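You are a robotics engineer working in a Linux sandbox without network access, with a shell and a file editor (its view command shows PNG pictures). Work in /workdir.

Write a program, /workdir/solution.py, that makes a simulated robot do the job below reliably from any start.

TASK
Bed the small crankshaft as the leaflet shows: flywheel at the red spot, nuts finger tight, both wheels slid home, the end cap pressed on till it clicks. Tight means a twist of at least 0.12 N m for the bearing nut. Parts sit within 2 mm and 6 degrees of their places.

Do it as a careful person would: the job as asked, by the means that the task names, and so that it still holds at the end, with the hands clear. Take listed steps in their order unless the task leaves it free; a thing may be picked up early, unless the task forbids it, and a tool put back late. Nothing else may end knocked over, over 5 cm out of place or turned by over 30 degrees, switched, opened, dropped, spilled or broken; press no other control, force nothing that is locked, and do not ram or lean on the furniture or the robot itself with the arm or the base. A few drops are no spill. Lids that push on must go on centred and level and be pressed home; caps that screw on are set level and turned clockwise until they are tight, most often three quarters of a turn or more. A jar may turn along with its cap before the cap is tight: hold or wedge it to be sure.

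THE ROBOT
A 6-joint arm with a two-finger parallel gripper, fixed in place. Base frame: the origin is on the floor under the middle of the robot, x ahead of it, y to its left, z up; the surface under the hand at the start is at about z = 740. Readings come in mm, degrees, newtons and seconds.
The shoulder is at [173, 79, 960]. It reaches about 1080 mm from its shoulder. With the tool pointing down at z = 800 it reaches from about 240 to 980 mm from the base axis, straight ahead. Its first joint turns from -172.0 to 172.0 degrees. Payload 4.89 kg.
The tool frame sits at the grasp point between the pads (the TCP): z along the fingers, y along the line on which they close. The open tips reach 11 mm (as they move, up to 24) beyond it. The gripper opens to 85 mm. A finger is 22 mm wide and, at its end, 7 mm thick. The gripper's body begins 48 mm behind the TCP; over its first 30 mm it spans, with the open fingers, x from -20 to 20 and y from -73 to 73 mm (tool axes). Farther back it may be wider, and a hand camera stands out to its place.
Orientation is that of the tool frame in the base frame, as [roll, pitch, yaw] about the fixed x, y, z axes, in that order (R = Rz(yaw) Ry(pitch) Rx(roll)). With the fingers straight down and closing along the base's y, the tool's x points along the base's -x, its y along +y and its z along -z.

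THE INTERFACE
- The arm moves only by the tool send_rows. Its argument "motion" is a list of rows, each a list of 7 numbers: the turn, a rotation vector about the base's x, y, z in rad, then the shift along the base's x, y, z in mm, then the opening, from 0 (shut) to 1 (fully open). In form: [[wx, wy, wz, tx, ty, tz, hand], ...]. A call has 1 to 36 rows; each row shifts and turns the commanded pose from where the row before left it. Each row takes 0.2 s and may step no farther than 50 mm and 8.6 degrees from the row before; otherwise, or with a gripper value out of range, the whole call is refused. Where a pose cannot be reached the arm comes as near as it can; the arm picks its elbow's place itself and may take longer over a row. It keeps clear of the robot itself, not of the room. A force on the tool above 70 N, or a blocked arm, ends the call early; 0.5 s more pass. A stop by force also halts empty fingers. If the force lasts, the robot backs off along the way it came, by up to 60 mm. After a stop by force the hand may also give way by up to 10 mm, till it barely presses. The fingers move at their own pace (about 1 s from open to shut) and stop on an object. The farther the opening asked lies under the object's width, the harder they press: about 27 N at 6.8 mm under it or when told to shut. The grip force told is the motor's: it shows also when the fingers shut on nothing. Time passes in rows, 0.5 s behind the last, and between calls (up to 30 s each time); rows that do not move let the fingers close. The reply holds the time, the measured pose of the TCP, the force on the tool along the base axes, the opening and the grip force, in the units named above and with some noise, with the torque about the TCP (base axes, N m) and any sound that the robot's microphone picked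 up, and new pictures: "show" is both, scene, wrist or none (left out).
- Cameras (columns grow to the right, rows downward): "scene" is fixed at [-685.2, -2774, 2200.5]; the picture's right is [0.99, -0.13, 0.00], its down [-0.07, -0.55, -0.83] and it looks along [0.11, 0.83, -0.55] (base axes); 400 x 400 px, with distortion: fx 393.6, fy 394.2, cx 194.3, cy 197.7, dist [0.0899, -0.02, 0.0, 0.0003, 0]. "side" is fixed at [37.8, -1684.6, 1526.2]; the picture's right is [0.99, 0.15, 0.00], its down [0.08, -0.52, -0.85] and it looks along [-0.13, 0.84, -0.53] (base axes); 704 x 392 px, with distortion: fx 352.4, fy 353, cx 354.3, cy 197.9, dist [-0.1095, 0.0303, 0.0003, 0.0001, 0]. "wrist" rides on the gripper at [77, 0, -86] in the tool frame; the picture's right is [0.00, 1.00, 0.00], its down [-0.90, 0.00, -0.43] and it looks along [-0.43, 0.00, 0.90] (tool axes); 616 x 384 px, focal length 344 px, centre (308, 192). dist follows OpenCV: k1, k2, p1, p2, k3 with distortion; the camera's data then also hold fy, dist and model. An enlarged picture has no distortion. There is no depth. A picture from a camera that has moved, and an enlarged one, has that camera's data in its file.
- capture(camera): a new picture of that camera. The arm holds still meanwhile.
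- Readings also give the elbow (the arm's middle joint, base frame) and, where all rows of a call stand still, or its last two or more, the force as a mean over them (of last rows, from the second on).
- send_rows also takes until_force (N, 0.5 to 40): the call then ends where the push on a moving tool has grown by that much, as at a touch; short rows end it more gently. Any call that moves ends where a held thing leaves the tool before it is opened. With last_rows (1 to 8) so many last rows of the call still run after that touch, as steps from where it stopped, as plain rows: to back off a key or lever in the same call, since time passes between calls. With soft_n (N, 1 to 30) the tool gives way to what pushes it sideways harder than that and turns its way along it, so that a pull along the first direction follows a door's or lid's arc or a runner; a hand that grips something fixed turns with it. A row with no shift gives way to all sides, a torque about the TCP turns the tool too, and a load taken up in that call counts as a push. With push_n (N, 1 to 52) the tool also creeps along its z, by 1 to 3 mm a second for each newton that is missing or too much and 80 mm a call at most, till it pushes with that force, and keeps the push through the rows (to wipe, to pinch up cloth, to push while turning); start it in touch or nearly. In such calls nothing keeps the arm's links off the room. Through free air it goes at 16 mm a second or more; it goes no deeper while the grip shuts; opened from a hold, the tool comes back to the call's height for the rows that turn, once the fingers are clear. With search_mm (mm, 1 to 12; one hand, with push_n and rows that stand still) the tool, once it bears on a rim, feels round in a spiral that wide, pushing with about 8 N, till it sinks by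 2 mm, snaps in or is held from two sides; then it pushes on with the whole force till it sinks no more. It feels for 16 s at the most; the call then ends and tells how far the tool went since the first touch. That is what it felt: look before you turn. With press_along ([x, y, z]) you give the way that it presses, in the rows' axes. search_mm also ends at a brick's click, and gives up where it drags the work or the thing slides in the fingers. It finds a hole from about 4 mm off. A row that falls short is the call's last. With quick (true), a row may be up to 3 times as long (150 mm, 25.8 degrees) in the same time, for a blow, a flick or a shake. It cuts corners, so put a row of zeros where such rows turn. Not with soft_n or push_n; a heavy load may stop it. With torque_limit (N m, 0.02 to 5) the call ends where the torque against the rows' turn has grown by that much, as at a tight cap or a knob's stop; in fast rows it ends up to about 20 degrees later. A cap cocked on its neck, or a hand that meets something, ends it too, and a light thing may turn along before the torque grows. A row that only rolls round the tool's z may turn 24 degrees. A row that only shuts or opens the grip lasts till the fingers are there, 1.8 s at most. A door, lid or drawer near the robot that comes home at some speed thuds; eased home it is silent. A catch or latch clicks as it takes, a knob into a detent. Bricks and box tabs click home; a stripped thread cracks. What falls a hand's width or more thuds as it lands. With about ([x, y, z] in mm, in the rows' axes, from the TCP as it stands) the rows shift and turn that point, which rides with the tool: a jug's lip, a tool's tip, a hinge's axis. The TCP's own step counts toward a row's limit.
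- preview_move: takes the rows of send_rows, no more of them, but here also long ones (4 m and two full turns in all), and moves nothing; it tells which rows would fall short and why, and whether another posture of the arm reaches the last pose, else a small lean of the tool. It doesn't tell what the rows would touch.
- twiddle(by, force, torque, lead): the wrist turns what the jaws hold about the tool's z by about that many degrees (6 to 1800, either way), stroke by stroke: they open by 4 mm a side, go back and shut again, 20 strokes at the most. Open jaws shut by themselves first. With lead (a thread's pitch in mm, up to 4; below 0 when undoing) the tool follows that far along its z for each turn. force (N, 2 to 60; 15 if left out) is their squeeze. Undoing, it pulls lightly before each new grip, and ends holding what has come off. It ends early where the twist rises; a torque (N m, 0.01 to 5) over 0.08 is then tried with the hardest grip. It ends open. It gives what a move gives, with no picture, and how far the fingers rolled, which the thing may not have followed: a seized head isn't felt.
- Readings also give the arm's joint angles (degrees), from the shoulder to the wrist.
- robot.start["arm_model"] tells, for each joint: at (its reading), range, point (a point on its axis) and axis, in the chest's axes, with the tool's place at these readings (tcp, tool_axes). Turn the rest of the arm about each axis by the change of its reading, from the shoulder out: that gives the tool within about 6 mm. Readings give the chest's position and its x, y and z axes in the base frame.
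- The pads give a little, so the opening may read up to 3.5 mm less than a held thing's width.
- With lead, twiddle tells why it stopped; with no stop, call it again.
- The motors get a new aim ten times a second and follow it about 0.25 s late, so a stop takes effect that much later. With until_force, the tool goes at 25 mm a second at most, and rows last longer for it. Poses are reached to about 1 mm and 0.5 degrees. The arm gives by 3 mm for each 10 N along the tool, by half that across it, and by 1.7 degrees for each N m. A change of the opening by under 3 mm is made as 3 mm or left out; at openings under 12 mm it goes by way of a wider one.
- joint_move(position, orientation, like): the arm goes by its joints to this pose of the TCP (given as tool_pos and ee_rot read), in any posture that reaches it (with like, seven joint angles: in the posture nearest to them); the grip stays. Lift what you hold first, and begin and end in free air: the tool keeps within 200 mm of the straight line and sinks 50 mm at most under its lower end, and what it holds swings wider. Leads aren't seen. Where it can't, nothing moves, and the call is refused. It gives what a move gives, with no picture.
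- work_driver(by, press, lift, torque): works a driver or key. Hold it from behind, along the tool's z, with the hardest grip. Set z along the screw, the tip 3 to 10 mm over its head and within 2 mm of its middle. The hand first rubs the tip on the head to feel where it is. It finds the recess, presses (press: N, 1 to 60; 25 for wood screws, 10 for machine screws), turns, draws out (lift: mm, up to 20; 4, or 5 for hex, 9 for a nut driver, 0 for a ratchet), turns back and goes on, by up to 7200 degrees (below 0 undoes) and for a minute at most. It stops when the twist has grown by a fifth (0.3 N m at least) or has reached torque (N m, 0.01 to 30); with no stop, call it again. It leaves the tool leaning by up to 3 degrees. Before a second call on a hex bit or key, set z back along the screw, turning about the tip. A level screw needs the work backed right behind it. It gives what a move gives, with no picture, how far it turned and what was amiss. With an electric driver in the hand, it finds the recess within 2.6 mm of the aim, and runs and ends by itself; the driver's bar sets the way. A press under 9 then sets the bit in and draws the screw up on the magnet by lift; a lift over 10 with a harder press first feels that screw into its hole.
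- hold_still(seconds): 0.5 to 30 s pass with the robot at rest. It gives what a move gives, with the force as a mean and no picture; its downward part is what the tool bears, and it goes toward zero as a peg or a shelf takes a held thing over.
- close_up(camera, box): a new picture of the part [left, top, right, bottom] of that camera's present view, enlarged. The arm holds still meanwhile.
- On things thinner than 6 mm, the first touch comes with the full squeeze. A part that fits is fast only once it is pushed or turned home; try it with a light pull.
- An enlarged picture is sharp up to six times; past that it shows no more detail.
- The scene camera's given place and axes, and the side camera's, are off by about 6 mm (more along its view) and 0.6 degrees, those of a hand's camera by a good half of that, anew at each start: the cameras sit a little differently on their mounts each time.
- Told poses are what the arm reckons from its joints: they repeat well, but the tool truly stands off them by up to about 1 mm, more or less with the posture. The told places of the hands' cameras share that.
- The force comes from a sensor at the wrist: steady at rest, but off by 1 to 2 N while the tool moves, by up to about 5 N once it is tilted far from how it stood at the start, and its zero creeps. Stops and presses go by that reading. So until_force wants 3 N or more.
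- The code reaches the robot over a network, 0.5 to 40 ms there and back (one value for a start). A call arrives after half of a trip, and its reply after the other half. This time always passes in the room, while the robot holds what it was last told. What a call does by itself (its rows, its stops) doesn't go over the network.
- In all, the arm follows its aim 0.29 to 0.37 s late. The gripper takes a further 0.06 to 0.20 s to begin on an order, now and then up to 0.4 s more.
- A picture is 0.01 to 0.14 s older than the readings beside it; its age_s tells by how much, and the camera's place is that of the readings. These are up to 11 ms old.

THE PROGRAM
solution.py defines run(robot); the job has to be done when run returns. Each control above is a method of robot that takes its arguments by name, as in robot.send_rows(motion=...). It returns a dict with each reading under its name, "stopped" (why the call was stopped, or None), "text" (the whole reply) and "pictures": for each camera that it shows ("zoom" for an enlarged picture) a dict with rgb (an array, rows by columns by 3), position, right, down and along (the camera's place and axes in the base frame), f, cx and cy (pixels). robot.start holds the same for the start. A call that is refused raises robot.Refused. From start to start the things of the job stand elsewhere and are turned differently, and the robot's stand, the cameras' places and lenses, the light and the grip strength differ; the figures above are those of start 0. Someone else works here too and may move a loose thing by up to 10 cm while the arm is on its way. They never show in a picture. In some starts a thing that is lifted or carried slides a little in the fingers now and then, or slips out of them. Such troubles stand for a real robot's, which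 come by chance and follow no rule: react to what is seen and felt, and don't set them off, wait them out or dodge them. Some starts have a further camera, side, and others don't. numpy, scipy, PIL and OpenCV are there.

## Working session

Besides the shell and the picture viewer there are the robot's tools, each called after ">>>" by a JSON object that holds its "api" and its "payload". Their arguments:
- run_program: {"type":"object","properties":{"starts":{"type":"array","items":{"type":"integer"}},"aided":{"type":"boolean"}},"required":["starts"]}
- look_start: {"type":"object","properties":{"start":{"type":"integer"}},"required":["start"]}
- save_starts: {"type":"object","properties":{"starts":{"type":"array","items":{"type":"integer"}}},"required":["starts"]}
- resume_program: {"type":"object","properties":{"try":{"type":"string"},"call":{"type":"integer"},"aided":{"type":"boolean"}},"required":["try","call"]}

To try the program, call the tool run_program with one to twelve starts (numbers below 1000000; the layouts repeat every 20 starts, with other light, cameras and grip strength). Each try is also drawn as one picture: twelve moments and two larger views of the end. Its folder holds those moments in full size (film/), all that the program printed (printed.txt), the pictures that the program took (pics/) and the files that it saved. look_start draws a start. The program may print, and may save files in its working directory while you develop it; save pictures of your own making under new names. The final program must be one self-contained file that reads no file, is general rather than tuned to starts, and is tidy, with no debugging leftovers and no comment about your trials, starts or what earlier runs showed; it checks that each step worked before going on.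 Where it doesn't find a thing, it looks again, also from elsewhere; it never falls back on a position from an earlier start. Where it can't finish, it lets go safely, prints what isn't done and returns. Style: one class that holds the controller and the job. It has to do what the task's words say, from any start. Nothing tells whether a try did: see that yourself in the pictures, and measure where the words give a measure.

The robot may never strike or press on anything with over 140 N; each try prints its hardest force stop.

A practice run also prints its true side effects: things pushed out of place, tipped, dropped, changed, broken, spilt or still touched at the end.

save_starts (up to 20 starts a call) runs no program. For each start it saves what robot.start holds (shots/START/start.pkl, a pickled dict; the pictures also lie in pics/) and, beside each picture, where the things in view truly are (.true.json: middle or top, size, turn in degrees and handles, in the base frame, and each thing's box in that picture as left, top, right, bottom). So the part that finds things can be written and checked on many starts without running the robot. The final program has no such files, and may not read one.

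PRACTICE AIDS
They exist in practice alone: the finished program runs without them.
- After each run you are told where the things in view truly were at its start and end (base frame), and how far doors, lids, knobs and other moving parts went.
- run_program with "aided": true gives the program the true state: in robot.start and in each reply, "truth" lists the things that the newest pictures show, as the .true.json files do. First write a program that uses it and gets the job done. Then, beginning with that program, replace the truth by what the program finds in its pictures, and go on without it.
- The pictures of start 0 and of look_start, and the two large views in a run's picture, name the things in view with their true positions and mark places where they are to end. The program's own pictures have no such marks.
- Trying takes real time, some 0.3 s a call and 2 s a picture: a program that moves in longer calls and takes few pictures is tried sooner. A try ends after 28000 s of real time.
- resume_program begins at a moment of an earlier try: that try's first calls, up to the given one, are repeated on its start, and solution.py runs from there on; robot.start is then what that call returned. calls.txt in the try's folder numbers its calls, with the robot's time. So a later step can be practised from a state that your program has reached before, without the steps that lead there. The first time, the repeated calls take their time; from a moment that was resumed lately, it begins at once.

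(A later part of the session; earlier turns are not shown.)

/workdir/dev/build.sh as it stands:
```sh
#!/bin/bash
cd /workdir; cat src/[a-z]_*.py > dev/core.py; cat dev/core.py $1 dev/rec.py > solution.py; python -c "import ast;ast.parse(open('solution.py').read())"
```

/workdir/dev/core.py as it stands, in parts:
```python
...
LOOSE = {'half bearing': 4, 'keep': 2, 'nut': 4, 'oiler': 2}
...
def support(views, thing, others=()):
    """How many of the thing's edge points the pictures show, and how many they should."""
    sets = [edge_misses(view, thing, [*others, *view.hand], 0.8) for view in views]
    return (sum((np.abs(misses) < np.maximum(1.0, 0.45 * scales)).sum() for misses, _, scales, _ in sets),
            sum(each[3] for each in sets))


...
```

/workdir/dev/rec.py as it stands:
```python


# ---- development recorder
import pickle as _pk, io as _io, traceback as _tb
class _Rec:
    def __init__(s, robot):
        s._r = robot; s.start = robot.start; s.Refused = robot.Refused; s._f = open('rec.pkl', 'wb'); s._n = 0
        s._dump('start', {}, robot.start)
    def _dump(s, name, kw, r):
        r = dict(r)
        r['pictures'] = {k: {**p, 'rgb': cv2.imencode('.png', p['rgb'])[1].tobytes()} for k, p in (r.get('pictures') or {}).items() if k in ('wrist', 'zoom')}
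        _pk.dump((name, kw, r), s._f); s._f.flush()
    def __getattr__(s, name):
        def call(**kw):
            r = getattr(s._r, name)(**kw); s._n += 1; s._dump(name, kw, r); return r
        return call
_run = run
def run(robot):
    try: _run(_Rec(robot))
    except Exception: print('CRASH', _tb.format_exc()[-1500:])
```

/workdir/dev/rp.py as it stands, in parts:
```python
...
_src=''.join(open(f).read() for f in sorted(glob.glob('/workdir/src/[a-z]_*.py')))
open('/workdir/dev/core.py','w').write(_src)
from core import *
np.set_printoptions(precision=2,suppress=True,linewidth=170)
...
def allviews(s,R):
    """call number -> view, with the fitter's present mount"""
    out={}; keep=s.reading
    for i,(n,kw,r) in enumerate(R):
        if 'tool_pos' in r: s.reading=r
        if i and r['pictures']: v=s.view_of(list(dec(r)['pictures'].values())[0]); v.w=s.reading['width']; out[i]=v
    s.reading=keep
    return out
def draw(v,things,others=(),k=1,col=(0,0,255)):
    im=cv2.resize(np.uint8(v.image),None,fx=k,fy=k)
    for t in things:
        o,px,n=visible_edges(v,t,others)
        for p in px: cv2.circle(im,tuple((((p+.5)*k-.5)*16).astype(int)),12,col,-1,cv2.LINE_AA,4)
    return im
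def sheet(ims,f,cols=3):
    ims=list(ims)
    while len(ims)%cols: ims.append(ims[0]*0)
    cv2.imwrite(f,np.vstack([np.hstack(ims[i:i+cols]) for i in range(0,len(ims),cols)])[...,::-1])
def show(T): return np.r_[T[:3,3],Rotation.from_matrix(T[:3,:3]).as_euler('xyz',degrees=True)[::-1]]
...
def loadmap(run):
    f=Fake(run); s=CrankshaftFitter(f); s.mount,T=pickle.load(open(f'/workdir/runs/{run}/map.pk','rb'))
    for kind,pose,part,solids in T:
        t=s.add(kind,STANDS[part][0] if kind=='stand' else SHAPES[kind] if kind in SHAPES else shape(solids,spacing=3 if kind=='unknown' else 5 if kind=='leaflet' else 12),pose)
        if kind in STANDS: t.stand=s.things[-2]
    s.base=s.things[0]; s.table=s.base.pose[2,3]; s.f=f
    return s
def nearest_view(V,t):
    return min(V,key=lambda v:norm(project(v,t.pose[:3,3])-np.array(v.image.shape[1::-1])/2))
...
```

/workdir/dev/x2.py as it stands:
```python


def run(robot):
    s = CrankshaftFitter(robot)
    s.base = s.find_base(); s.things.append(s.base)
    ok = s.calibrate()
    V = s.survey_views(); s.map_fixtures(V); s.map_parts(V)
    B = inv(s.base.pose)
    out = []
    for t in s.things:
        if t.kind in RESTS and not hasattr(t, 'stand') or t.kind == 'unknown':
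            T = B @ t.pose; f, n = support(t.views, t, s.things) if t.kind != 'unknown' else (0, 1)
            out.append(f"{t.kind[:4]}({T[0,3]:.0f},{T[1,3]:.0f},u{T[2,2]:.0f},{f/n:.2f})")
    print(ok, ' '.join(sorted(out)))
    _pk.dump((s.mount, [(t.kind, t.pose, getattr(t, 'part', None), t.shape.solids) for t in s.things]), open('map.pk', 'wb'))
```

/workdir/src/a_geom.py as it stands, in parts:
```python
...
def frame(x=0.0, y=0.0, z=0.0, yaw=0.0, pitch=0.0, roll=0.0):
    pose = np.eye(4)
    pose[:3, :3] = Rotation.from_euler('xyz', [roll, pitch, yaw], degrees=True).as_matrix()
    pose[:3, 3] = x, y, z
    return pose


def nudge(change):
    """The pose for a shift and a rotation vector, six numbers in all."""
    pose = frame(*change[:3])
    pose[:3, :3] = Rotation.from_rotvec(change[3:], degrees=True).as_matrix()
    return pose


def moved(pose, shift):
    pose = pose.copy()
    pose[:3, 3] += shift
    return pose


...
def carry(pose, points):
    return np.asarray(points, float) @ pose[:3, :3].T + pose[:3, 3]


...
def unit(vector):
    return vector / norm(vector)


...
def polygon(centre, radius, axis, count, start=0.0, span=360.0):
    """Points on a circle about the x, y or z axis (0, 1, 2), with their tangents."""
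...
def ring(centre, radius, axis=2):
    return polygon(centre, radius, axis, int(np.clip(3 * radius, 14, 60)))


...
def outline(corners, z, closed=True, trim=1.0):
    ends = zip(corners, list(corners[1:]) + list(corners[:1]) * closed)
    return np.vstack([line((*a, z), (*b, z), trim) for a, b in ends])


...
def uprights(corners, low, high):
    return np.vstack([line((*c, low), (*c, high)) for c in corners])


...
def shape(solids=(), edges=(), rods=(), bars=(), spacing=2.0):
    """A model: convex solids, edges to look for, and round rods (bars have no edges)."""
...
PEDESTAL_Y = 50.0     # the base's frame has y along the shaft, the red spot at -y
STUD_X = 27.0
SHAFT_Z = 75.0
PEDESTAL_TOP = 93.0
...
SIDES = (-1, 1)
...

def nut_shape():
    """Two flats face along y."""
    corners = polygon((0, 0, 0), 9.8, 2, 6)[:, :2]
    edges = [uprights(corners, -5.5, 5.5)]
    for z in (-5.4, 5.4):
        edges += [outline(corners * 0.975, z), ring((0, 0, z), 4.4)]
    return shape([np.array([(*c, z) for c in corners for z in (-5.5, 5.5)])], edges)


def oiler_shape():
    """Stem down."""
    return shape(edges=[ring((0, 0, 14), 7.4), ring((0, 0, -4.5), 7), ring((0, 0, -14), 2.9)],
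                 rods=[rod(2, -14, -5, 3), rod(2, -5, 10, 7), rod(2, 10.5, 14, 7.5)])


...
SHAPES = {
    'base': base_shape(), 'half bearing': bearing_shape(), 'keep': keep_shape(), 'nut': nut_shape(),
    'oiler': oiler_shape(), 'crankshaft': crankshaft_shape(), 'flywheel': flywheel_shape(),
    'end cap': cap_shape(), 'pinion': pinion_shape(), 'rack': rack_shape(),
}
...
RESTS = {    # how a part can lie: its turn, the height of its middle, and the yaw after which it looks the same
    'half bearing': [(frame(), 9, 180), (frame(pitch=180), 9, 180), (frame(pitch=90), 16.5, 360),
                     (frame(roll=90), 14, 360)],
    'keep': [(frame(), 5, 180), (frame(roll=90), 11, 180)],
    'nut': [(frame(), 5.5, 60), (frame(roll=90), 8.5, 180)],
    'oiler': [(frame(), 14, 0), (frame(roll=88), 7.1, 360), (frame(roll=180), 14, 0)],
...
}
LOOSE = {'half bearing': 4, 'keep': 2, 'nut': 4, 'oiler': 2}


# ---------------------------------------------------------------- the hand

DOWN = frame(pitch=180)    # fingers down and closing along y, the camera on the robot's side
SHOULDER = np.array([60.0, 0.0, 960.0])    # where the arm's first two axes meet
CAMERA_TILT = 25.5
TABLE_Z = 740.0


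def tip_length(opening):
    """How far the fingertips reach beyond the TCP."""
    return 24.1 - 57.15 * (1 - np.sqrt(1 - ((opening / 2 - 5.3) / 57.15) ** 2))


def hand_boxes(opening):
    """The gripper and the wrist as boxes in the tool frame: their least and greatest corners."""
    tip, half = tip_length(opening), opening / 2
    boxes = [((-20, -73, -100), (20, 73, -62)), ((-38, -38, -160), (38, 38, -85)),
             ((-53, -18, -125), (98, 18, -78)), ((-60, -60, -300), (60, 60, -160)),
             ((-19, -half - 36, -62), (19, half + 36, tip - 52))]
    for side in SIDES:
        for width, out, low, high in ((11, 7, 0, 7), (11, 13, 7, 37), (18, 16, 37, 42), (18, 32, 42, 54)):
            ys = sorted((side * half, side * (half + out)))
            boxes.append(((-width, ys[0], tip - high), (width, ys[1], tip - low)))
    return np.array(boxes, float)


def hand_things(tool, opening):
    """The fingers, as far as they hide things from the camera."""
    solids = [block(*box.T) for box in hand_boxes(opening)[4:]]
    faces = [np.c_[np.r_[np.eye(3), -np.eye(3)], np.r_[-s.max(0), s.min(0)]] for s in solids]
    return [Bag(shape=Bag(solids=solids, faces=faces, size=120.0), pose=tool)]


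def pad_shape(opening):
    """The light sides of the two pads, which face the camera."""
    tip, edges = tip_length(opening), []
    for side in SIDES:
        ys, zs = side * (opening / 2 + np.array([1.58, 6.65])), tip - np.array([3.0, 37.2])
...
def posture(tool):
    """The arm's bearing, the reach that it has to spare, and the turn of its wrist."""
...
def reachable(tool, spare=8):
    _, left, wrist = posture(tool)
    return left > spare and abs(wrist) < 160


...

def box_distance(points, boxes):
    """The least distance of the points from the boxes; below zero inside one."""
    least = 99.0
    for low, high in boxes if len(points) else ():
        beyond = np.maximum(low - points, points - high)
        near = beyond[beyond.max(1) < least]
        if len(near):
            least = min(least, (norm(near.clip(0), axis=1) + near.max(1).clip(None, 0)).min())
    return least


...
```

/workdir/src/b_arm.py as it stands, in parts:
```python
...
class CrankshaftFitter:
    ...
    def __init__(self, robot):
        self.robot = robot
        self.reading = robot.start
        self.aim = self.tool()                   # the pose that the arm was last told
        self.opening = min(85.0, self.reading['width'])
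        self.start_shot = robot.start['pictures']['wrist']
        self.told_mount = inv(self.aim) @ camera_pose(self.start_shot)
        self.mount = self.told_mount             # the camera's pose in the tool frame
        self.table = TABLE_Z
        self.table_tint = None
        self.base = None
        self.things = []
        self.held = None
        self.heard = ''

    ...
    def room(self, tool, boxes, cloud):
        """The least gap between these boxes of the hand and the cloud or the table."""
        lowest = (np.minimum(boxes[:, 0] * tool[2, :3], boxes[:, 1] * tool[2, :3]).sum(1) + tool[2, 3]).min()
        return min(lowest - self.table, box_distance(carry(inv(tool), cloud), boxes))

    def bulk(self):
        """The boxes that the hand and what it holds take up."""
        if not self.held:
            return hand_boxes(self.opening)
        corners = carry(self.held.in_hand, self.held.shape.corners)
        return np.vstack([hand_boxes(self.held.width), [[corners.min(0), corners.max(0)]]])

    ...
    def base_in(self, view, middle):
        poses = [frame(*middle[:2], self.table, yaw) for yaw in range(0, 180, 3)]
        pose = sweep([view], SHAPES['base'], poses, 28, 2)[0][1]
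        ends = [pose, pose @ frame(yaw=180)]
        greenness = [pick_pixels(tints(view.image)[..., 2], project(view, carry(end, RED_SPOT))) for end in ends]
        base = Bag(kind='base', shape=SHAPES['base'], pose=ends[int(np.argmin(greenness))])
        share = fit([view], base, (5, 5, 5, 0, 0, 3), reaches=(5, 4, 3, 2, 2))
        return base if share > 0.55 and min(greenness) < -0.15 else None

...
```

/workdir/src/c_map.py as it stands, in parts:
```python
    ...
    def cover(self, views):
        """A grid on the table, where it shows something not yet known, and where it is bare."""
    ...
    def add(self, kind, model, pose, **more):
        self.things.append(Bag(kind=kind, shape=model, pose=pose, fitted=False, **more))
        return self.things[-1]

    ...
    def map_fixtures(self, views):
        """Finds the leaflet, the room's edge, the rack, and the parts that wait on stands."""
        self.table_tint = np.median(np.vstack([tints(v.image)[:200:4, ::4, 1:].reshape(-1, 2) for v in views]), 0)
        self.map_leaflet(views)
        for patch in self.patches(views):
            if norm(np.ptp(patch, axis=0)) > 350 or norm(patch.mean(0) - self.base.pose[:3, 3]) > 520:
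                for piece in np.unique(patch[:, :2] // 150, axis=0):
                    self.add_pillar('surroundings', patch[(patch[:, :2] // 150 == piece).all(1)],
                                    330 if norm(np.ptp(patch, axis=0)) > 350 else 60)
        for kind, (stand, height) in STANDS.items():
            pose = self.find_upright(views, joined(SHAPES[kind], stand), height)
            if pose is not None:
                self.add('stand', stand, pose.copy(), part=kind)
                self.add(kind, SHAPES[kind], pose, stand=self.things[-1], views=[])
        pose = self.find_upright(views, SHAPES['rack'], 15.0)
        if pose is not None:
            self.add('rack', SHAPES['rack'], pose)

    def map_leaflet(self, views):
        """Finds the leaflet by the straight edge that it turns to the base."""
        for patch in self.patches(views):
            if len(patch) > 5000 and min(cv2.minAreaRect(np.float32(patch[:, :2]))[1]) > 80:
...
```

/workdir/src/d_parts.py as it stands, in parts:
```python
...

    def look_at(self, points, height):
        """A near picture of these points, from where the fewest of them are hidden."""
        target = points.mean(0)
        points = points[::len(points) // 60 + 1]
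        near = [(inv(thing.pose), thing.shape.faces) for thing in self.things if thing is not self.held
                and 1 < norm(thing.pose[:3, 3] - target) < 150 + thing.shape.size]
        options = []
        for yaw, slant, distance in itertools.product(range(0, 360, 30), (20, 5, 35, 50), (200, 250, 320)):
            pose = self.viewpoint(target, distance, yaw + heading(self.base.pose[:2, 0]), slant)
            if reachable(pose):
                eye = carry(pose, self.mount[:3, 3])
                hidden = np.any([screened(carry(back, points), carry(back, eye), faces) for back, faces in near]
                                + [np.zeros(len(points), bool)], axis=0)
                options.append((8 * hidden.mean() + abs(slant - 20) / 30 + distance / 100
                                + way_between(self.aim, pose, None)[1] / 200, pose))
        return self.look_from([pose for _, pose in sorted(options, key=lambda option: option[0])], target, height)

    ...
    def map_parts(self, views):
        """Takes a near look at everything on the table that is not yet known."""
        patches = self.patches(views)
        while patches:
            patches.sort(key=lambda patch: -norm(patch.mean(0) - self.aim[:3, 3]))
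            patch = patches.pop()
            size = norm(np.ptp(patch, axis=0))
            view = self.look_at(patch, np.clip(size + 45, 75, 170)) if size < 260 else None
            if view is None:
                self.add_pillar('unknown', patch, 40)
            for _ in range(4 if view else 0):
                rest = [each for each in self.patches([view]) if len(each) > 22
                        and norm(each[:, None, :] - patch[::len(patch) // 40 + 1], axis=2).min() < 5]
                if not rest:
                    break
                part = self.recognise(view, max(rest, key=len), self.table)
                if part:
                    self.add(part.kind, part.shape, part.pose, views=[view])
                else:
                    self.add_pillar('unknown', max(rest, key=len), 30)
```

```bash
cd /workdir; python - <<'E'
p='/workdir/src/a_geom.py'; s=open(p).read()
old=s[s.index("def nut_shape"):s.index("def oiler_shape")]
s=s.replace(old,'''def nut_shape():
    """Two flats face along y. The sides mirror the table, so that little but the top shows."""
    corners = polygon((0, 0, 0), 9.8, 2, 6)[:, :2]
    return shape([np.array([(*c, z) for c in corners for z in (-5.5, 5.5)])],
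                 [outline(corners, 5.4), ring((0, 0, 5.4), 4.35), uprights(corners, -2, 2)])


''')
s=s.replace("(frame(roll=90), 8.5, 180)]","(frame(roll=90), 8.5, 360)]")
s=s.replace('''LOOSE = {'half bearing': 4, 'keep': 2, 'nut': 4, 'oiler': 2}
''','''LOOSE = {'half bearing': 4, 'keep': 2, 'nut': 4, 'oiler': 2}


def turns_about(axis, count):
    return [nudge(np.r_[0, 0, 0, axis * 360 * k / count]) for k in range(count)]


TWINS = {    # the turns that leave a part as it was
    'half bearing': turns_about(Z, 2), 'keep': [a @ b for a in turns_about(X, 2) for b in turns_about(Z, 2)],
    'nut': turns_about(Z, 6), 'oiler': turns_about(Z, 24), 'crankshaft': [frame()], 'flywheel': [frame()],
    'end cap': turns_about(Y, 24), 'pinion': turns_about(Y, 24),
}
GRIPS = {    # closing axis, width, a point between the pads, how far the tips go past it, and a cost
    'half bearing': [(Y, 28, 0 * X, depth, cost) for depth, cost in ((6, 0), (2, 0.2), (-2, 0.4))]
    + [(X, 33, 7 * Y, 6, 5)],
    'keep': [(Y, 22, x * X, 3, x / 12) for x in (0, 10, 20, 28)] + [(X, 78, 0 * X, 3, 6)],
    'nut': [(Y, 17, 0 * X, 3.5, 0), (Y, 17, 5 * X, 3.5, 2), (X, 19.4, 0 * X, 3.5, 6)],
    'oiler': [(Y, 15, 0 * X, 1, 0), (Y, 15, 6 * Z, 1, 1.5)],
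    'crankshaft': [(X, 28, 0 * X, 9, 0)],
    'flywheel': [(Y, 16, 46 * Z, 16, 0)],
    'end cap': [(X, 22, -3 * Y, 7, 0)],
    'pinion': [(X, 20, 13 * Y, 7, 0)],
}
WAYS_ON = {'flywheel': Y, 'end cap': Y, 'pinion': -Y}    # all else goes on downwards


def step(kind, place, entry, early=0.0):
    """A part's place on the base, how far before it the two first meet, and how far before it the hand stops."""
    return Bag(kind=kind, place=place, way=WAYS_ON.get(kind, -Z), entry=entry, early=early)


STEPS = [
    *(step('half bearing', frame(0, side * PEDESTAL_Y, SHAFT_Z - 9), 36) for side in SIDES),
    step('crankshaft', frame(0, 0, SHAFT_Z), 26),
    *(step('half bearing', frame(0, side * PEDESTAL_Y, SHAFT_Z + 9, pitch=180), 18) for side in SIDES),
    *(step('keep', frame(0, side * PEDESTAL_Y, PEDESTAL_TOP + 5), 18.5) for side in SIDES),
    *(step('nut', frame(x * STUD_X, y * PEDESTAL_Y, PEDESTAL_TOP + 15.5), 8.5, 7)
      for x, y in ((-1, -1), (1, 1), (1, -1), (-1, 1))),
    *(step('oiler', frame(0, side * PEDESTAL_Y, PEDESTAL_TOP + 15), 9) for side in SIDES),
    step('flywheel', frame(0, -80, SHAFT_Z), 36, 10),
    step('end cap', frame(0, -103, SHAFT_Z), 11),
    step('pinion', frame(0, 80, SHAFT_Z), 30),
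]
''')
s=s.replace('''def box_distance(points, boxes):''','''def lowest(tool, boxes):
    return (np.minimum(boxes[:, 0] * tool[2, :3], boxes[:, 1] * tool[2, :3]).sum(1) + tool[2, 3]).min()


def lean_of(tool):
    return np.degrees(np.arccos(np.clip(-tool[2, 2], -1, 1)))


def box_round(part, pose):
    corners = carry(pose, part.shape.corners)
    return np.array([[corners.min(0), corners.max(0)]])


def box_distance(points, boxes):''')
open(p,'w').write(s)

p='/workdir/src/b_arm.py'; s=open(p).read()
s=s.replace('''        lowest = (np.minimum(boxes[:, 0] * tool[2, :3], boxes[:, 1] * tool[2, :3]).sum(1) + tool[2, 3]).min()
        return min(lowest - self.table, box_distance(carry(inv(tool), cloud), boxes))''','''        return min(lowest(tool, boxes) - self.table, box_distance(carry(inv(tool), cloud), boxes))''')
s=s.replace('''        corners = carry(self.held.in_hand, self.held.shape.corners)
        return np.vstack([hand_boxes(self.held.width), [[corners.min(0), corners.max(0)]]])''','''        return np.vstack([hand_boxes(self.held.width), box_round(self.held, self.held.in_hand)])''')
s=s.replace('''        self.things = []
''','''        self.things = []
        self.free_spots = []
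''')
s=s.replace('''        base = Bag(kind='base', shape=SHAPES['base'], pose=ends[int(np.argmin(greenness))])''','''        base = Bag(kind='base', shape=SHAPES['base'], pose=ends[int(np.argmin(greenness))], fitted=False)''')
open(p,'w').write(s)

p='/workdir/src/c_map.py'; s=open(p).read()
s=s.replace('''            self.add('rack', SHAPES['rack'], pose)
''','''            self.add('rack', SHAPES['rack'], pose)
        cells, _, bare = self.cover(views)
        clear = ndimage.distance_transform_edt(np.pad(bare, 1))[1:-1, 1:-1] * 2 > 62
        self.free_spots = [np.r_[cell[:2], self.table] for cell in cells[::12, ::12][clear[::12, ::12]]]
''')
s=s.replace('''Bag(kind=kind, shape=model, pose=pose, fitted=False, **more)''','''Bag(**{'kind': kind, 'shape': model, 'pose': pose, 'fitted': False, 'on_stand': False, **more})''')
s=s.replace('''pose, stand=self.things[-1], views=[])''','''pose, on_stand=True)''')
open(p,'w').write(s)

p='/workdir/src/d_parts.py'; s=open(p).read()
s=s.replace("def look_at(self, points, height):","def look_at(self, points, height, best_slant=20):").replace("abs(slant - 20) / 30","abs(slant - best_slant) / 20")
s=s.replace(", part.pose, views=[view])",", part.pose)")
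open(p,'w').write(s)
p='/workdir/dev/rp.py'; s=open(p).read()
s=s.replace("t.stand=s.things[-2]","t.on_stand=True")
open(p,'w').write(s)
E
cat > src/e_plan.py <<'E'

    # ---- choosing a grip

    def way_off(self, part, tool):
        """The direction in which a part is taken away."""
        return -part.pose[:3, :3] @ WAYS_ON.get(part.kind, -Z) if part.on_stand else -tool[:3, 2]

    def grips(self, part):
        """The tool poses that close on the part as it lies, with their widths and costs."""
        known = set()
        for (axis, width, point, depth, cost), twin, side in itertools.product(GRIPS[part.kind], TWINS[part.kind], SIDES):
            across, spot = side * (part.pose @ twin)[:3, :3] @ axis, carry(part.pose @ twin, point)
            name = tuple(np.round(np.r_[across, spot, depth, width], 2))
            if abs(across[2]) > 0.13 or name in known:
                continue
            known.add(name)
            down = unit(across * across[2] - Z)
            upright = frame(*spot)
            upright[:3, :3] = np.c_[np.cross(across, down), across, down]
            for lean in (0, -15, 15, -30, 30, -45, 45, -60, 60):
                tool = upright @ frame(pitch=lean) @ frame(z=depth - tip_length(width))
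                lift = max(0, self.table + 1.5 - lowest(tool, hand_boxes(width)))
                tool = moved(tool, lift * Z)
                if lift < 9 and reachable(tool):
                    blind = max(0, -tool[:3, 0] @ self.way_off(part, tool))
                    yield tool, width, cost + abs(lean) / 15 + 3 * blind + abs(posture(tool)[2]) / 200

    def can_take(self, part, tool, width, opening, gap, cloud):
        """Whether the open hand gets to the part and away with it, so far clear of the cloud."""
        own = np.vstack([cloud, carry(part.pose, part.shape.skin)])
        hover = tool @ frame(z=-HOVER)
        way_in = [tool @ frame(z=-back) for back in (0, 8, 18, 35)] + [moved(hover, up * Z) for up in (0, 30, 60)]
        if not reachable(hover, 2) or any(box_distance(carry(inv(pose), own), hand_boxes(opening)) < min(gap, 2.2)
                                          for pose in way_in):
            return False
        way_out = [moved(tool, far * self.way_off(part, tool)) for far in (0, 6, 14, 24, 36)]
        if any(box_distance(carry(inv(pose), cloud), hand_boxes(each)) < gap
               for pose, each in [(tool, opening)] + [(pose, width) for pose in way_out]):
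            return False
        box = box_round(part, frame())
        gaps = [box_distance(carry(inv(pose @ inv(tool) @ part.pose), cloud), box) for pose in way_out]
        return part.on_stand or min(gaps) > min(gaps[0], 1.5) - 1

    def berth(self, in_hand, width, goals, cloud, way=-Z, entry=10.0, most_lean=48.0):
        """The best tool pose that brings a part so held to one of the goals, if there is one."""
        tools = [goal @ inv(in_hand) for goal in goals]
        tools = [tool for tool in tools if lean_of(tool) < most_lean and reachable(tool)
                 and reachable(moved(tool, -(entry + 12) * way), 2)]
        for tool in sorted(tools, key=lambda tool: lean_of(tool) / 15 + abs(posture(tool)[2]) / 200):
            poses = [(moved(tool, -far * way), width) for far in np.arange(0, entry + 13, 9)]
            poses += [(tool @ frame(z=-back), width + RELEASE) for back in (0, 10, 25, 45)]
            if all(self.room(pose, hand_boxes(each), cloud) > 0.7 for pose, each in poses):
                return tool
        return None

    def berth_on_base(self, step, in_hand, width, base_pose, cloud):
        """The tool pose at which a part so held is let go on the base."""
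        goal = base_pose @ moved(step.place, -step.early * step.way)
        if step.kind == 'nut' and norm(in_hand[:2, 3]) > 1.6:
            return None
        return self.berth(in_hand, width, [goal @ twin for twin in TWINS[step.kind]], cloud,
                          base_pose[:3, :3] @ step.way, step.entry - step.early, 4 if step.kind == 'nut' else 48)

    def berth_on_table(self, part, in_hand, width, rests):
        """The tool pose at which a part so held is put down on a free spot, in one of these rests."""
        rests = [frame(z=height + 0.5) @ turn @ twin for turn, height, _ in rests for twin in TWINS[part.kind]]
        rests = [rest for rest in rests if lean_of(rest @ inv(in_hand)) < 62]
        spots = sorted(self.free_spots, key=lambda spot: norm(spot - part.pose[:3, 3]) + norm(spot - (580, 0, self.table)))
        for spot in spots[:30] if rests else ():
            cloud = self.cloud(spot, 300, [part])
            if norm(cloud - spot, axis=1).min(initial=99) > 58:
                goals = [frame(*spot, yaw) @ rest for yaw in range(0, 360, 45) for rest in rests]
                tool = self.berth(in_hand, width, goals, cloud, most_lean=62)
                if tool is not None:
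                    return tool
        return None

    def choose_grip(self, parts, fits):
        """The easiest grip on one of the parts for which fits(part, in_hand, width) holds."""
        options, verdicts = [], {}
        for part in parts:
            cloud = self.cloud(part.pose[:3, 3], 330, [part])
            for tool, width, cost in self.grips(part):
                cost += norm(part.pose[:3, 3] - self.base.pose[:3, 3]) / 1000
                options += [(cost + more, part, tool, width, min(width + margin, 85), gap, cloud)
                            for margin, gap, more in ((12, 3, 0), (8, 2, 1.2), (5, 1, 3.5))]
        for _, part, tool, width, opening, gap, cloud in sorted(options, key=lambda option: option[0]):
            if verdicts.get(id(tool), True) and self.can_take(part, tool, width, opening, gap, cloud):
                verdicts[id(tool)] = fits(part, inv(tool) @ part.pose, width)
                if verdicts[id(tool)]:
                    return Bag(part=part, in_hand=inv(tool) @ part.pose, width=width, opening=opening)
        return None

    def rests_by_merit(self, step, turn):
        """How a part might lie: the ways nearer to the step's than this turn is, and those as near."""
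        def tilt(pose):
            return max((step.place @ twin)[2, :3] @ pose[2, :3] for twin in TWINS[step.kind])
        rests = RESTS.get(step.kind, [])
        return ([rest for rest in rests if tilt(rest[0]) > tilt(turn) + 0.4],
                [rest for rest in rests if abs(tilt(rest[0]) - tilt(turn)) <= 0.4])

    def plan(self, step):
        """A grip that brings a part to its place, or else one that brings it to a better spot on the table."""
        parts = [thing for thing in self.things if thing.kind == step.kind and not thing.fitted]
        cloud = self.cloud(carry(self.base.pose, step.place[:3, 3]), 330, parts)
        best = [part for part in parts if not self.rests_by_merit(step, part.pose)[0]] or parts
        grip = self.choose_grip(best, lambda part, in_hand, width:
                                self.berth_on_base(step, in_hand, width, self.base.pose, cloud) is not None)
        if grip:
            return grip, None
        for which in (0, 1):
            grip = self.choose_grip(best, lambda part, in_hand, width: self.berth_on_table(
                part, in_hand, width, self.rests_by_merit(step, part.pose)[which]) is not None)
            if grip:
                return grip, self.rests_by_merit(step, grip.part.pose)[which]
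        return None, None
E
python - <<'E'
p='/workdir/src/a_geom.py'; s=open(p).read()
s=s.replace('''TABLE_Z = 740.0
''','''TABLE_Z = 740.0
HOVER = 55.0      # how far back from a grip the hand looks at the part
RELEASE = 8.0     # how much the fingers open to let go
''')
open(p,'w').write(s)
E
cat > dev/t18.py <<'E'
from rp import *
for run in sorted(glob.glob('/workdir/runs/01[78]_*'))[int(sys.argv[1])::2]:
    run=os.path.basename(run); s=loadmap(run); t0=time.time()
    for t in s.things:
        if t.kind=='unknown': t.kind='nut'; t.shape=SHAPES['nut']; t.pose=moved(t.pose,5.5*Z)
    B=s.base.pose
    s.free_spots=[carry(B,(x,y,0)) for x in range(-300,-100,24) for y in range(-300,300,24)]
    out=[]
    for st in STEPS:
        for k in range(3):
            g,rests=s.plan(st)
            if g is None: out.append(f'{st.kind}:NONE'); break
            tool=g.part.pose@inv(g.in_hand); m=g.opening-g.width
            if rests:
                T=s.berth_on_table(g.part,g.in_hand,g.width,rests); out.append(f'[{st.kind[:3]} MOVE l{lean_of(tool):.0f} m{m:.0f} at{(inv(B)@g.part.pose)[:2,3].round()}]'); g.part.pose=T@g.in_hand; continue
            T=s.berth_on_base(st,g.in_hand,g.width,B,s.cloud(carry(B,st.place[:3,3]),330,[g.part]))
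            out.append(f"{st.kind[:2]}{'' if lean_of(tool)<2 else f'/l{lean_of(tool):.0f}'}{'' if m==12 else f'/m{m:.0f}'}{'' if abs(g.in_hand[0,3])<1 else f'/x{g.in_hand[0,3]:.0f}'}")
            g.part.pose=moved(T@g.in_hand,st.early*B[:3,:3]@st.way); g.part.fitted=True; break
    print(run[4:],round(time.time()-t0),' '.join(out),flush=True)
E
cd dev; (python t18.py 0 > /tmp/o0 2>&1 & python t18.py 1 > /tmp/o1 2>&1; wait); cat /tmp/o0 /tmp/o1 | cut -c1-330
```

```text
start43 8 ha ha cr ha ha ke ke nu nu nu nu/m8 oi oi/l15 fl en/l15/m5/x-3 pi/m5/x-13
start45 12 ha [hal MOVE l0 m12 at[ -27. -156.]] ha cr ha ha ke ke nu nu nu nu oi oi fl en/l15/m5/x-3 pi/m5/x-13
start47 16 ha ha cr ha ha ke ke/x-10 nu nu nu [nut MOVE l60 m12 at[ 122. -221.]] nu oi oi fl en/l15/m5/x-3 pi/m5/x-13
start50 7 ha ha cr ha ha ke ke nu nu nu nu oi oi fl en/l15/m5/x-3 pi/m5/x-13
start54 8 ha ha cr ha ha ke ke/l30/x22 nu nu nu nu oi oi fl en/l15/m5/x-3 pi/m5/x-13
start58 16 ha [hal MOVE l30 m12 at[124. 256.]] ha cr ha ha ke ke nu nu nu nu oi oi fl en/l15/m5/x-3 pi/m5/x-13
Traceback (most recent call last):
  File "/workdir/dev/t18.py", line 1, in <module>
    from rp import *
  File "/workdir/dev/rp.py", line 5, in <module>
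    np.set_printoptions(precision=2,suppress=True,linewidth=170)
    ^^
NameError: name 'np' is not defined
```

```bash
cd /workdir; python - <<'E'
p='/workdir/dev/rp.py'; s=open(p).read()
s=s.replace("open('/workdir/dev/core.py','w').write(_src)\nfrom core import *","_f=f'/tmp/core_{os.getpid()}.py'; open(_f,'w').write(_src); exec(compile(_src,_f,'exec'))")
open(p,'w').write(s)
p='/workdir/src/e_plan.py'; s=open(p).read()
s=s.replace("((12, 3, 0), (8, 2, 1.2), (5, 1, 3.5))","((12, 3, 0), (12, 1.5, 0.8), (8, 2, 1.2), (8, 1, 2.2), (5, 1, 3.5))")
open(p,'w').write(s)
p='/workdir/dev/x2.py'; s=open(p).read()
s=s.replace("not hasattr(t, 'stand')","not t.on_stand").replace("; f, n = support(t.views, t, s.things) if t.kind != 'unknown' else (0, 1)","").replace(",{f/n:.2f}","").replace("if t.kind in RESTS and not t.on_stand or","if t.kind in LOOSE or")
open(p,'w').write(s)
E
bash dev/build.sh dev/x2.py
```

```text
(no output)
```

>>> {"api": "run_program", "payload": {"starts": [40,41,42,49,51,53,56,57]}}

```text
start 40: the program ran to its end; ended at 96 s after 62 calls; force stops 0; side effects: none; picture: runs/018_start40/film.png
truly, at the start (base frame, mm): small crankshaft middle [680.0, -143.0, 774.0], turned -180.0 degrees; half bearing middle [684.0, 275.0, 749.0], turned -148.0 degrees; half bearing middle [585.0, 41.0, 749.0], turned -106.0 degrees; bearing keep middle [732.0, -7.0, 745.0], turned -84.0 degrees; wick oiler middle [539.0, 69.0, 754.0], turned 166.0 degrees; half bearing middle [449.0, -39.0, 749.0], turned 35.0 degrees; half bearing middle [471.0, 158.0, 749.0], turned -65.0 degrees; bearing keep middle [321.0, 37.0, 745.0], turned 30.0 degrees; wick oiler middle [745.0, 154.0, 754.0], turned -22.0 degrees; flywheel middle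 [565.0, -364.0, 801.0], turned 90.0 degrees; road pinion middle [690.0, 185.0, 784.0], turned -90.0 degrees; bearing nut middle [767.0, -126.0, 745.0], turned -13.0 degrees; bearing nut middle [671.0, -274.0, 745.0], turned 97.0 degrees; bearing nut middle [758.0, -204.0, 745.0], turned -59.0 degrees; bearing nut middle [751.0, -322.0, 745.0], turned -142.0 degrees; end cap middle [695.0, -352.0, 784.0], turned 90.0 degrees
truly, at the end (base frame, mm): small crankshaft middle [680.0, -143.0, 774.0], turned -180.0 degrees; half bearing middle [585.0, 41.0, 749.0], turned -106.0 degrees; bearing keep middle [732.0, -7.0, 745.0], turned -84.0 degrees; wick oiler middle [539.0, 69.0, 754.0], turned 166.0 degrees; half bearing middle [449.0, -39.0, 749.0], turned 35.0 degrees; half bearing middle [471.0, 158.0, 749.0], turned -65.0 degrees; bearing keep middle [321.0, 37.0, 745.0], turned 30.0 degrees; flywheel middle [565.0, -364.0, 801.0], turned 90.0 degrees; end cap middle [695.0, -352.0, 784.0], turned 90.0 degrees
True half(-112,100,u1) half(-89,298,u-1) half(124,415,u1) half(25,181,u-1) keep(-239,177,u1) keep(172,133,u1) nut(111,-134,u1) nut(191,-181,u1) nut(198,-64,u1) nut(206,14,u1) oile(-22,209,u1) oile(184,294,u1)

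start 41: the program ran to its end; ended at 101 s after 64 calls; force stops 0; side effects: none; picture: runs/018_start41/film.png
truly, at the start (base frame, mm): small crankshaft middle [780.0, -143.0, 774.0], turned 180.0 degrees; half bearing middle [850.0, 232.0, 749.0], turned -126.0 degrees; half bearing middle [698.0, 44.0, 749.0], turned -99.0 degrees; bearing keep middle [844.0, 26.0, 745.0], turned 65.0 degrees; wick oiler middle [726.0, -90.0, 754.0], turned -21.0 degrees; half bearing middle [791.0, 252.0, 749.0], turned -85.0 degrees; half bearing middle [559.0, 148.0, 749.0], turned -72.0 degrees; bearing keep middle [873.0, 129.0, 745.0], turned -28.0 degrees; wick oiler middle [552.0, 23.0, 754.0], turned 114.0 degrees; flywheel middle [665.0, -364.0, 801.0], turned 90.0 degrees; road pinion middle [790.0, 185.0, 784.0], turned -90.0 degrees; bearing nut middle [752.0, 71.0, 745.0], turned 150.0 degrees; bearing nut middle [853.0, -151.0, 745.0], turned 52.0 degrees; end cap middle [795.0, -352.0, 784.0], turned 90.0 degrees
truly, at the end (base frame, mm): small crankshaft middle [780.0, -143.0, 774.0], turned 180.0 degrees; half bearing middle [850.0, 232.0, 749.0], turned -126.0 degrees; half bearing middle [698.0, 44.0, 749.0], turned -99.0 degrees; bearing keep middle [844.0, 26.0, 745.0], turned 65.0 degrees; half bearing middle [791.0, 252.0, 749.0], turned -85.0 degrees; half bearing middle [559.0, 148.0, 749.0], turned -72.0 degrees; bearing keep middle [873.0, 129.0, 745.0], turned -28.0 degrees; flywheel middle [665.0, -364.0, 801.0], turned 90.0 degrees; road pinion middle [790.0, 185.0, 784.0], turned -90.0 degrees; bearing nut middle [758.0, -319.0, 745.0], turned -62.0 degrees; end cap middle [795.0, -352.0, 784.0], turned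 90.0 degrees; leaflet middle [999.0, -140.0, 873.0], turned -90.0 degrees; double gear middle [750.0, -665.0, 755.0], turned -90.0 degrees; double gear middle [640.0, -665.0, 755.0], turned -90.0 degrees; final drive gear middle [845.0, -730.0, 750.0], turned -90.0 degrees
True half(-101,288,u-1) half(131,391,u1) half(190,371,u1) half(38,183,u-1) keep(183,166,u1) keep(214,268,u1) nut(169,52,u1) nut(193,-11,u1) nut(91,211,u1) nut(98,-179,u1) oile(-107,162,u1) oile(66,50,u1)

start 42: the program ran to its end; ended at 118 s after 74 calls; force stops 0; side effects: none; picture: runs/018_start42/film.png
truly, at the start (base frame, mm): 
truly, at the end (base frame, mm): 
True half(-106,-44,u1) half(-53,439,u1) half(26,177,u-1) half(87,187,u-1) keep(-118,191,u0) keep(-118,191,u0) keep(-118,192,u0) keep(-119,191,u0) keep(151,201,u1) nut(180,20,u1) nut(187,-26,u1) nut(189,80,u1) nut(71,-177,u1) oile(-131,6,u1) oile(245,238,u1)

start 49: the program ran to its end; ended at 103 s after 62 calls; force stops 0; side effects: none; picture: runs/018_start49/film.png
truly, at the start (base frame, mm): small crankshaft middle [592.0, -511.0, 774.0], turned 135.0 degrees; half bearing middle [888.0, -317.0, 749.0], turned 86.0 degrees; half bearing middle [734.0, -367.0, 749.0], turned -119.0 degrees; bearing keep middle [833.0, -81.0, 745.0], turned -129.0 degrees; half bearing middle [801.0, -228.0, 749.0], turned 179.0 degrees; half bearing middle [563.0, -255.0, 749.0], turned -135.0 degrees; bearing keep middle [857.0, -150.0, 745.0], turned 62.0 degrees; wick oiler middle [501.0, -337.0, 754.0], turned -18.0 degrees; flywheel middle [354.0, -587.0, 801.0], turned 45.0 degrees; road pinion middle [830.0, -287.0, 784.0], turned -135.0 degrees; bearing nut middle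 [606.0, -579.0, 745.0], turned -46.0 degrees; bearing nut middle [433.0, -653.0, 745.0], turned 8.0 degrees; end cap middle [454.0, -670.0, 784.0], turned 45.0 degrees; double gear middle [124.0, -781.0, 755.0], turned -135.0 degrees
truly, at the end (base frame, mm): small crankshaft middle [592.0, -511.0, 774.0], turned 135.0 degrees; half bearing middle [888.0, -317.0, 749.0], turned 86.0 degrees; half bearing middle [734.0, -367.0, 749.0], turned -119.0 degrees; bearing keep middle [833.0, -81.0, 745.0], turned -129.0 degrees; wick oiler middle [496.0, -242.0, 754.0], turned -169.0 degrees; half bearing middle [801.0, -228.0, 749.0], turned 179.0 degrees; half bearing middle [563.0, -255.0, 749.0], turned -135.0 degrees; bearing keep middle [857.0, -150.0, 745.0], turned 62.0 degrees; wick oiler middle [501.0, -337.0, 754.0], turned -18.0 degrees; flywheel middle [354.0, -587.0, 801.0], turned 45.0 degrees; road pinion middle [830.0, -287.0, 784.0], turned -135.0 degrees; bearing nut middle [710.0, -482.0, 745.0], turned 39.0 degrees; bearing nut middle [664.0, -387.0, 745.0], turned 26.0 degrees; end cap middle [454.0, -670.0, 784.0], turned 45.0 degrees; leaflet middle [749.0, -664.0, 873.0], turned -135.0 degrees
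True half(-82,158,u-1) half(119,200,u-1) half(193,344,u1) half(68,346,u1) keep(-14,472,u1) keep(52,440,u1) nut(108,-215,u1) nut(177,-40,u1) nut(183,102,u1) nut(83,136,u1) oile(-138,120,u1) oile(-68,56,u1)

start 51: the program ran to its end; ended at 98 s after 62 calls; force stops 0; side effects: none; picture: runs/018_start51/film.png
truly, at the start (base frame, mm): small crankshaft middle [730.0, 7.0, 774.0], turned -180.0 degrees; half bearing middle [800.0, 235.0, 749.0], turned -171.0 degrees; half bearing middle [637.0, 172.0, 749.0], turned -65.0 degrees; bearing keep middle [703.0, 357.0, 745.0], turned 177.0 degrees; wick oiler middle [696.0, 250.0, 754.0], turned -87.0 degrees; half bearing middle [581.0, 263.0, 749.0], turned 127.0 degrees; half bearing middle [522.0, 209.0, 749.0], turned -90.0 degrees; bearing keep middle [458.0, 385.0, 745.0], turned -174.0 degrees; wick oiler middle [676.0, 216.0, 754.0], turned -8.0 degrees; flywheel middle [615.0, -214.0, 801.0], turned 90.0 degrees; road pinion middle [740.0, 335.0, 784.0], turned -90.0 degrees; bearing nut middle [713.0, 186.0, 745.0], turned -45.0 degrees; bearing nut middle [815.0, 139.0, 745.0], turned -112.0 degrees; bearing nut middle [736.0, -154.0, 745.0], turned -137.0 degrees; bearing nut middle [721.0, -220.0, 745.0], turned 85.0 degrees; end cap middle [745.0, -202.0, 784.0], turned 90.0 degrees
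truly, at the end (base frame, mm): small crankshaft middle [730.0, 7.0, 774.0], turned -180.0 degrees; half bearing middle [800.0, 235.0, 749.0], turned -171.0 degrees; half bearing middle [637.0, 172.0, 749.0], turned -65.0 degrees; bearing keep middle [703.0, 357.0, 745.0], turned 177.0 degrees; half bearing middle [581.0, 263.0, 749.0], turned 127.0 degrees; half bearing middle [522.0, 209.0, 749.0], turned -90.0 degrees; bearing keep middle [458.0, 385.0, 745.0], turned -174.0 degrees; flywheel middle [615.0, -214.0, 801.0], turned 90.0 degrees; road pinion middle [740.0, 335.0, 784.0], turned -90.0 degrees; bearing nut middle [736.0, -154.0, 745.0], turned -137.0 degrees; bearing nut middle [721.0, -220.0, 745.0], turned 85.0 degrees; end cap middle [745.0, -202.0, 784.0], turned 90.0 degrees; leaflet middle [949.0, 10.0, 873.0], turned -90.0 degrees; double gear middle [700.0, -515.0, 755.0], turned -90.0 degrees; double gear middle [590.0, -515.0, 755.0], turned -90.0 degrees; final drive gear middle [795.0, -580.0, 750.0], turned -90.0 degrees
True half(-29,253,u1) half(-88,199,u-1) half(190,225,u1) half(27,162,u-1) keep(-152,375,u1) keep(93,347,u1) nut(103,176,u1) nut(111,-230,u1) nut(126,-164,u1) nut(205,129,u1) oile(66,206,u1) oile(86,240,u1)

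start 53: the program ran to its end; ended at 99 s after 62 calls; force stops 0; side effects: none; picture: runs/018_start53/film.png
truly, at the start (base frame, mm): small crankshaft middle [730.0, -293.0, 774.0], turned -180.0 degrees; half bearing middle [495.0, -370.0, 749.0], turned -89.0 degrees; half bearing middle [575.0, -78.0, 749.0], turned -123.0 degrees; bearing keep middle [430.0, -274.0, 745.0], turned 152.0 degrees; wick oiler middle [539.0, 132.0, 754.0], turned -144.0 degrees; half bearing middle [671.0, -107.0, 749.0], turned 109.0 degrees; half bearing middle [734.0, -47.0, 749.0], turned -61.0 degrees; bearing keep middle [756.0, 105.0, 745.0], turned 0.0 degrees; wick oiler middle [608.0, -159.0, 754.0], turned 142.0 degrees; flywheel middle [615.0, -514.0, 801.0], turned 90.0 degrees; bearing nut middle [807.0, -232.0, 745.0], turned -116.0 degrees; bearing nut middle [815.0, -288.0, 745.0], turned -146.0 degrees; bearing nut middle [729.0, -520.0, 745.0], turned -78.0 degrees; end cap middle [745.0, -502.0, 784.0], turned 90.0 degrees
truly, at the end (base frame, mm): small crankshaft middle [730.0, -293.0, 774.0], turned -180.0 degrees; half bearing middle [495.0, -370.0, 749.0], turned -89.0 degrees; half bearing middle [575.0, -78.0, 749.0], turned -123.0 degrees; bearing keep middle [430.0, -274.0, 745.0], turned 152.0 degrees; half bearing middle [671.0, -107.0, 749.0], turned 109.0 degrees; half bearing middle [734.0, -47.0, 749.0], turned -61.0 degrees; bearing keep middle [756.0, 105.0, 745.0], turned 0.0 degrees; wick oiler middle [608.0, -159.0, 754.0], turned 142.0 degrees; flywheel middle [615.0, -514.0, 801.0], turned 90.0 degrees; end cap middle [745.0, -502.0, 784.0], turned 90.0 degrees
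True half(-115,-80,u1) half(-36,211,u-1) half(123,243,u-1) half(60,183,u1) keep(-180,16,u1) keep(145,395,u1) nut(119,-230,u1) nut(167,-169,u1) nut(196,58,u1) nut(204,3,u1) oile(-2,131,u1) oile(-72,422,u1)

start 56: the program ran to its end; ended at 99 s after 62 calls; force stops 0; side effects: none; picture: runs/018_start56/film.png
truly, at the start (base frame, mm): small crankshaft middle [730.0, 7.0, 774.0], turned 180.0 degrees; half bearing middle [684.0, -43.0, 749.0], turned 177.0 degrees; half bearing middle [655.0, 182.0, 749.0], turned -115.0 degrees; bearing keep middle [804.0, 363.0, 745.0], turned 79.0 degrees; wick oiler middle [753.0, 279.0, 754.0], turned 125.0 degrees; half bearing middle [612.0, 415.0, 749.0], turned 65.0 degrees; half bearing middle [714.0, 229.0, 749.0], turned -113.0 degrees; bearing keep middle [705.0, 357.0, 745.0], turned 84.0 degrees; wick oiler middle [533.0, 265.0, 754.0], turned -112.0 degrees; flywheel middle [615.0, -214.0, 801.0], turned 90.0 degrees; road pinion middle [740.0, 335.0, 784.0], turned -90.0 degrees; bearing nut middle [802.0, 114.0, 745.0], turned 10.0 degrees; bearing nut middle [796.0, -46.0, 745.0], turned -87.0 degrees; end cap middle [745.0, -202.0, 784.0], turned 90.0 degrees
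truly, at the end (base frame, mm): small crankshaft middle [730.0, 7.0, 774.0], turned 180.0 degrees; half bearing middle [684.0, -43.0, 749.0], turned 177.0 degrees; half bearing middle [655.0, 182.0, 749.0], turned -115.0 degrees; bearing keep middle [804.0, 363.0, 745.0], turned 79.0 degrees; half bearing middle [612.0, 415.0, 749.0], turned 65.0 degrees; half bearing middle [714.0, 229.0, 749.0], turned -113.0 degrees; bearing keep middle [705.0, 357.0, 745.0], turned 84.0 degrees; flywheel middle [615.0, -214.0, 801.0], turned 90.0 degrees; road pinion middle [740.0, 335.0, 784.0], turned -90.0 degrees; end cap middle [745.0, -202.0, 784.0], turned 90.0 degrees; leaflet middle [950.0, -12.0, 873.0], turned -88.0 degrees
True half(104,219,u-1) half(2,405,u1) half(45,172,u-1) half(74,-53,u1) keep(194,353,u1) keep(95,347,u1) nut(183,5,u1) nut(186,-56,u1) nut(192,104,u1) nut(204,-208,u1) oile(-77,255,u1) oile(143,269,u1)

start 57: the program ran to its end; ended at 94 s after 62 calls; force stops 0; side effects: none; picture: runs/018_start57/film.png
truly, at the start (base frame, mm): small crankshaft middle [680.0, -93.0, 774.0], turned -180.0 degrees; half bearing middle [424.0, -119.0, 749.0], turned 13.0 degrees; half bearing middle [484.0, 112.0, 749.0], turned -96.0 degrees; bearing keep middle [587.0, 313.0, 745.0], turned 5.0 degrees; half bearing middle [796.0, 200.0, 749.0], turned -98.0 degrees; half bearing middle [503.0, 165.0, 749.0], turned -86.0 degrees; bearing keep middle [736.0, 103.0, 745.0], turned -68.0 degrees; wick oiler middle [746.0, 177.0, 754.0], turned -52.0 degrees; flywheel middle [565.0, -314.0, 801.0], turned 90.0 degrees; road pinion middle [690.0, 235.0, 784.0], turned -90.0 degrees; bearing nut middle [741.0, -79.0, 745.0],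 turned -39.0 degrees; bearing nut middle [662.0, -217.0, 745.0], turned -176.0 degrees; bearing nut middle [725.0, -312.0, 745.0], turned 99.0 degrees; end cap middle [695.0, -302.0, 784.0], turned 90.0 degrees
truly, at the end (base frame, mm): small crankshaft middle [680.0, -93.0, 774.0], turned -180.0 degrees; half bearing middle [424.0, -119.0, 749.0], turned 13.0 degrees; half bearing middle [484.0, 112.0, 749.0], turned -96.0 degrees; bearing keep middle [587.0, 313.0, 745.0], turned 5.0 degrees; half bearing middle [796.0, 200.0, 749.0], turned -98.0 degrees; half bearing middle [503.0, 165.0, 749.0], turned -86.0 degrees; bearing keep middle [736.0, 103.0, 745.0], turned -68.0 degrees; flywheel middle [565.0, -314.0, 801.0], turned 90.0 degrees; road pinion middle [690.0, 235.0, 784.0], turned -90.0 degrees; end cap middle [695.0, -302.0, 784.0], turned 90.0 degrees
True half(-136,-29,u1) half(-57,254,u-1) half(-76,201,u-1) half(236,290,u1) keep(176,193,u1) keep(26,403,u1) nut(101,-127,u1) nut(164,-223,u1) nut(177,115,u1) nut(181,11,u1) oile(-164,218,u1) oile(186,267,u1)
```

```bash
cd /workdir/dev; (python t18.py 0 > /tmp/o0 2>&1 & python t18.py 1 > /tmp/o1 2>&1; wait); cat /tmp/o0 /tmp/o1 | sed 's/ fl en.l15.x-3 pi.x-13//' | cut -c1-330
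```

```text
start43 8 ha ha cr ha ha ke ke nu nu nu nu oi oi
start45 15 ha [hal MOVE l0 m12 at[ -27. -156.]] ha cr ha ha ke ke nu nu nu nu oi oi
start47 24 ha ha cr ha ha ke ke/x-10 nu nu nu [nut MOVE l60 m12 at[ 122. -221.]] nu oi oi
start50 7 ha ha cr ha ha ke ke nu nu nu nu oi oi
start54 8 ha ha cr ha ha ke ke/l30/x22 nu nu nu nu oi oi
start58 21 ha [hal MOVE l30 m12 at[124. 256.]] ha cr ha ha ke ke nu nu nu nu oi oi
start40 7 ha ha cr ha ha ke ke nu nu nu nu oi oi
start42 57 ha ha cr ha ha ke keep:NONE nu nu nu nu oi oi
start51 54 ha ha cr ha ha ke ke/l30/x3 nu nu [nut MOVE l15 m12 at[ 111. -230.]] nu [nut MOVE l15 m12 at[ 126. -164.]] nu oi oi
start56 16 ha half bearing:NONE cr ha ha ke ke/x20 nu nu nu nu oi oi/l15
start44 32 ha [hal MOVE l0 m12 at[ 79. 313.]] ha cr ha ha ke ke nu nu nu nut:NONE oi oi
start46 14 ha [hal MOVE l0 m12 at[120. 260.]] ha cr ha ha ke ke nu nu nu nu oi oi
start48 24 ha ha cr ha ha ke ke/l15/x26 nu nu nu [nut MOVE l30 m12 at[ 140. -224.]] nu oi [oil MOVE l0 m12 at[84. 96.]] oi/l45/m8/x3
start52 7 ha ha cr ha ha ke ke/l15/x-9 nu nu nu nu oi oi
start55 7 ha ha cr ha ha ke ke/x20 nu nu nu nu oi oi
start59 7 ha ha cr ha ha ke ke nu nu nu nu oi oi
start41 20 ha ha cr ha ha ke ke nu nu nu [nut MOVE l15 m12 at[  98. -179.]] nu oi oi/l15
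start49 25 ha ha cr ha ha ke ke nu nu nu [nut MOVE l60 m12 at[ 108. -215.]] nu oi oi/l15
start53 55 ha ha cr ha [hal MOVE l30 m12 at[123. 243.]] ha ke ke nu nu [nut MOVE l15 m12 at[ 167. -169.]] nu [nut MOVE l15 m8 at[ 119. -230.]] nu oi oi/l15
start57 23 ha ha cr ha ha ke ke nu nu nu [nut MOVE l30 m12 at[ 164. -223.]] nu oi oi
```

```bash
cd /workdir; cat > dev/t19.py <<'E'
from rp import *
ims=[]
for run,kind,at in (('018_start42','keep',(-118,191)),('018_start56','half bearing',(74,-53)),('017_start44','nut',(100,-185))):
    s=loadmap(run); V=list(allviews(s,s.f.R).values())[18:]
    t=min([t for t in s.things if t.kind==kind],key=lambda t:norm((inv(s.base.pose)@t.pose)[:2,3]-at))
    v=nearest_view(V,t); print(show(inv(s.base.pose)@t.pose))
    ims.append(draw(v,[t]))
sheet(ims,'/workdir/dev/a.png',3)
E
cd dev; python t19.py
```

```text
[-118.03  191.41   10.97   12.93   -0.     90.  ]
[ 74.16 -52.75   8.38  86.86   0.    -0.  ]
[  99.79 -184.83    5.71   48.63   -0.     -0.  ]
```

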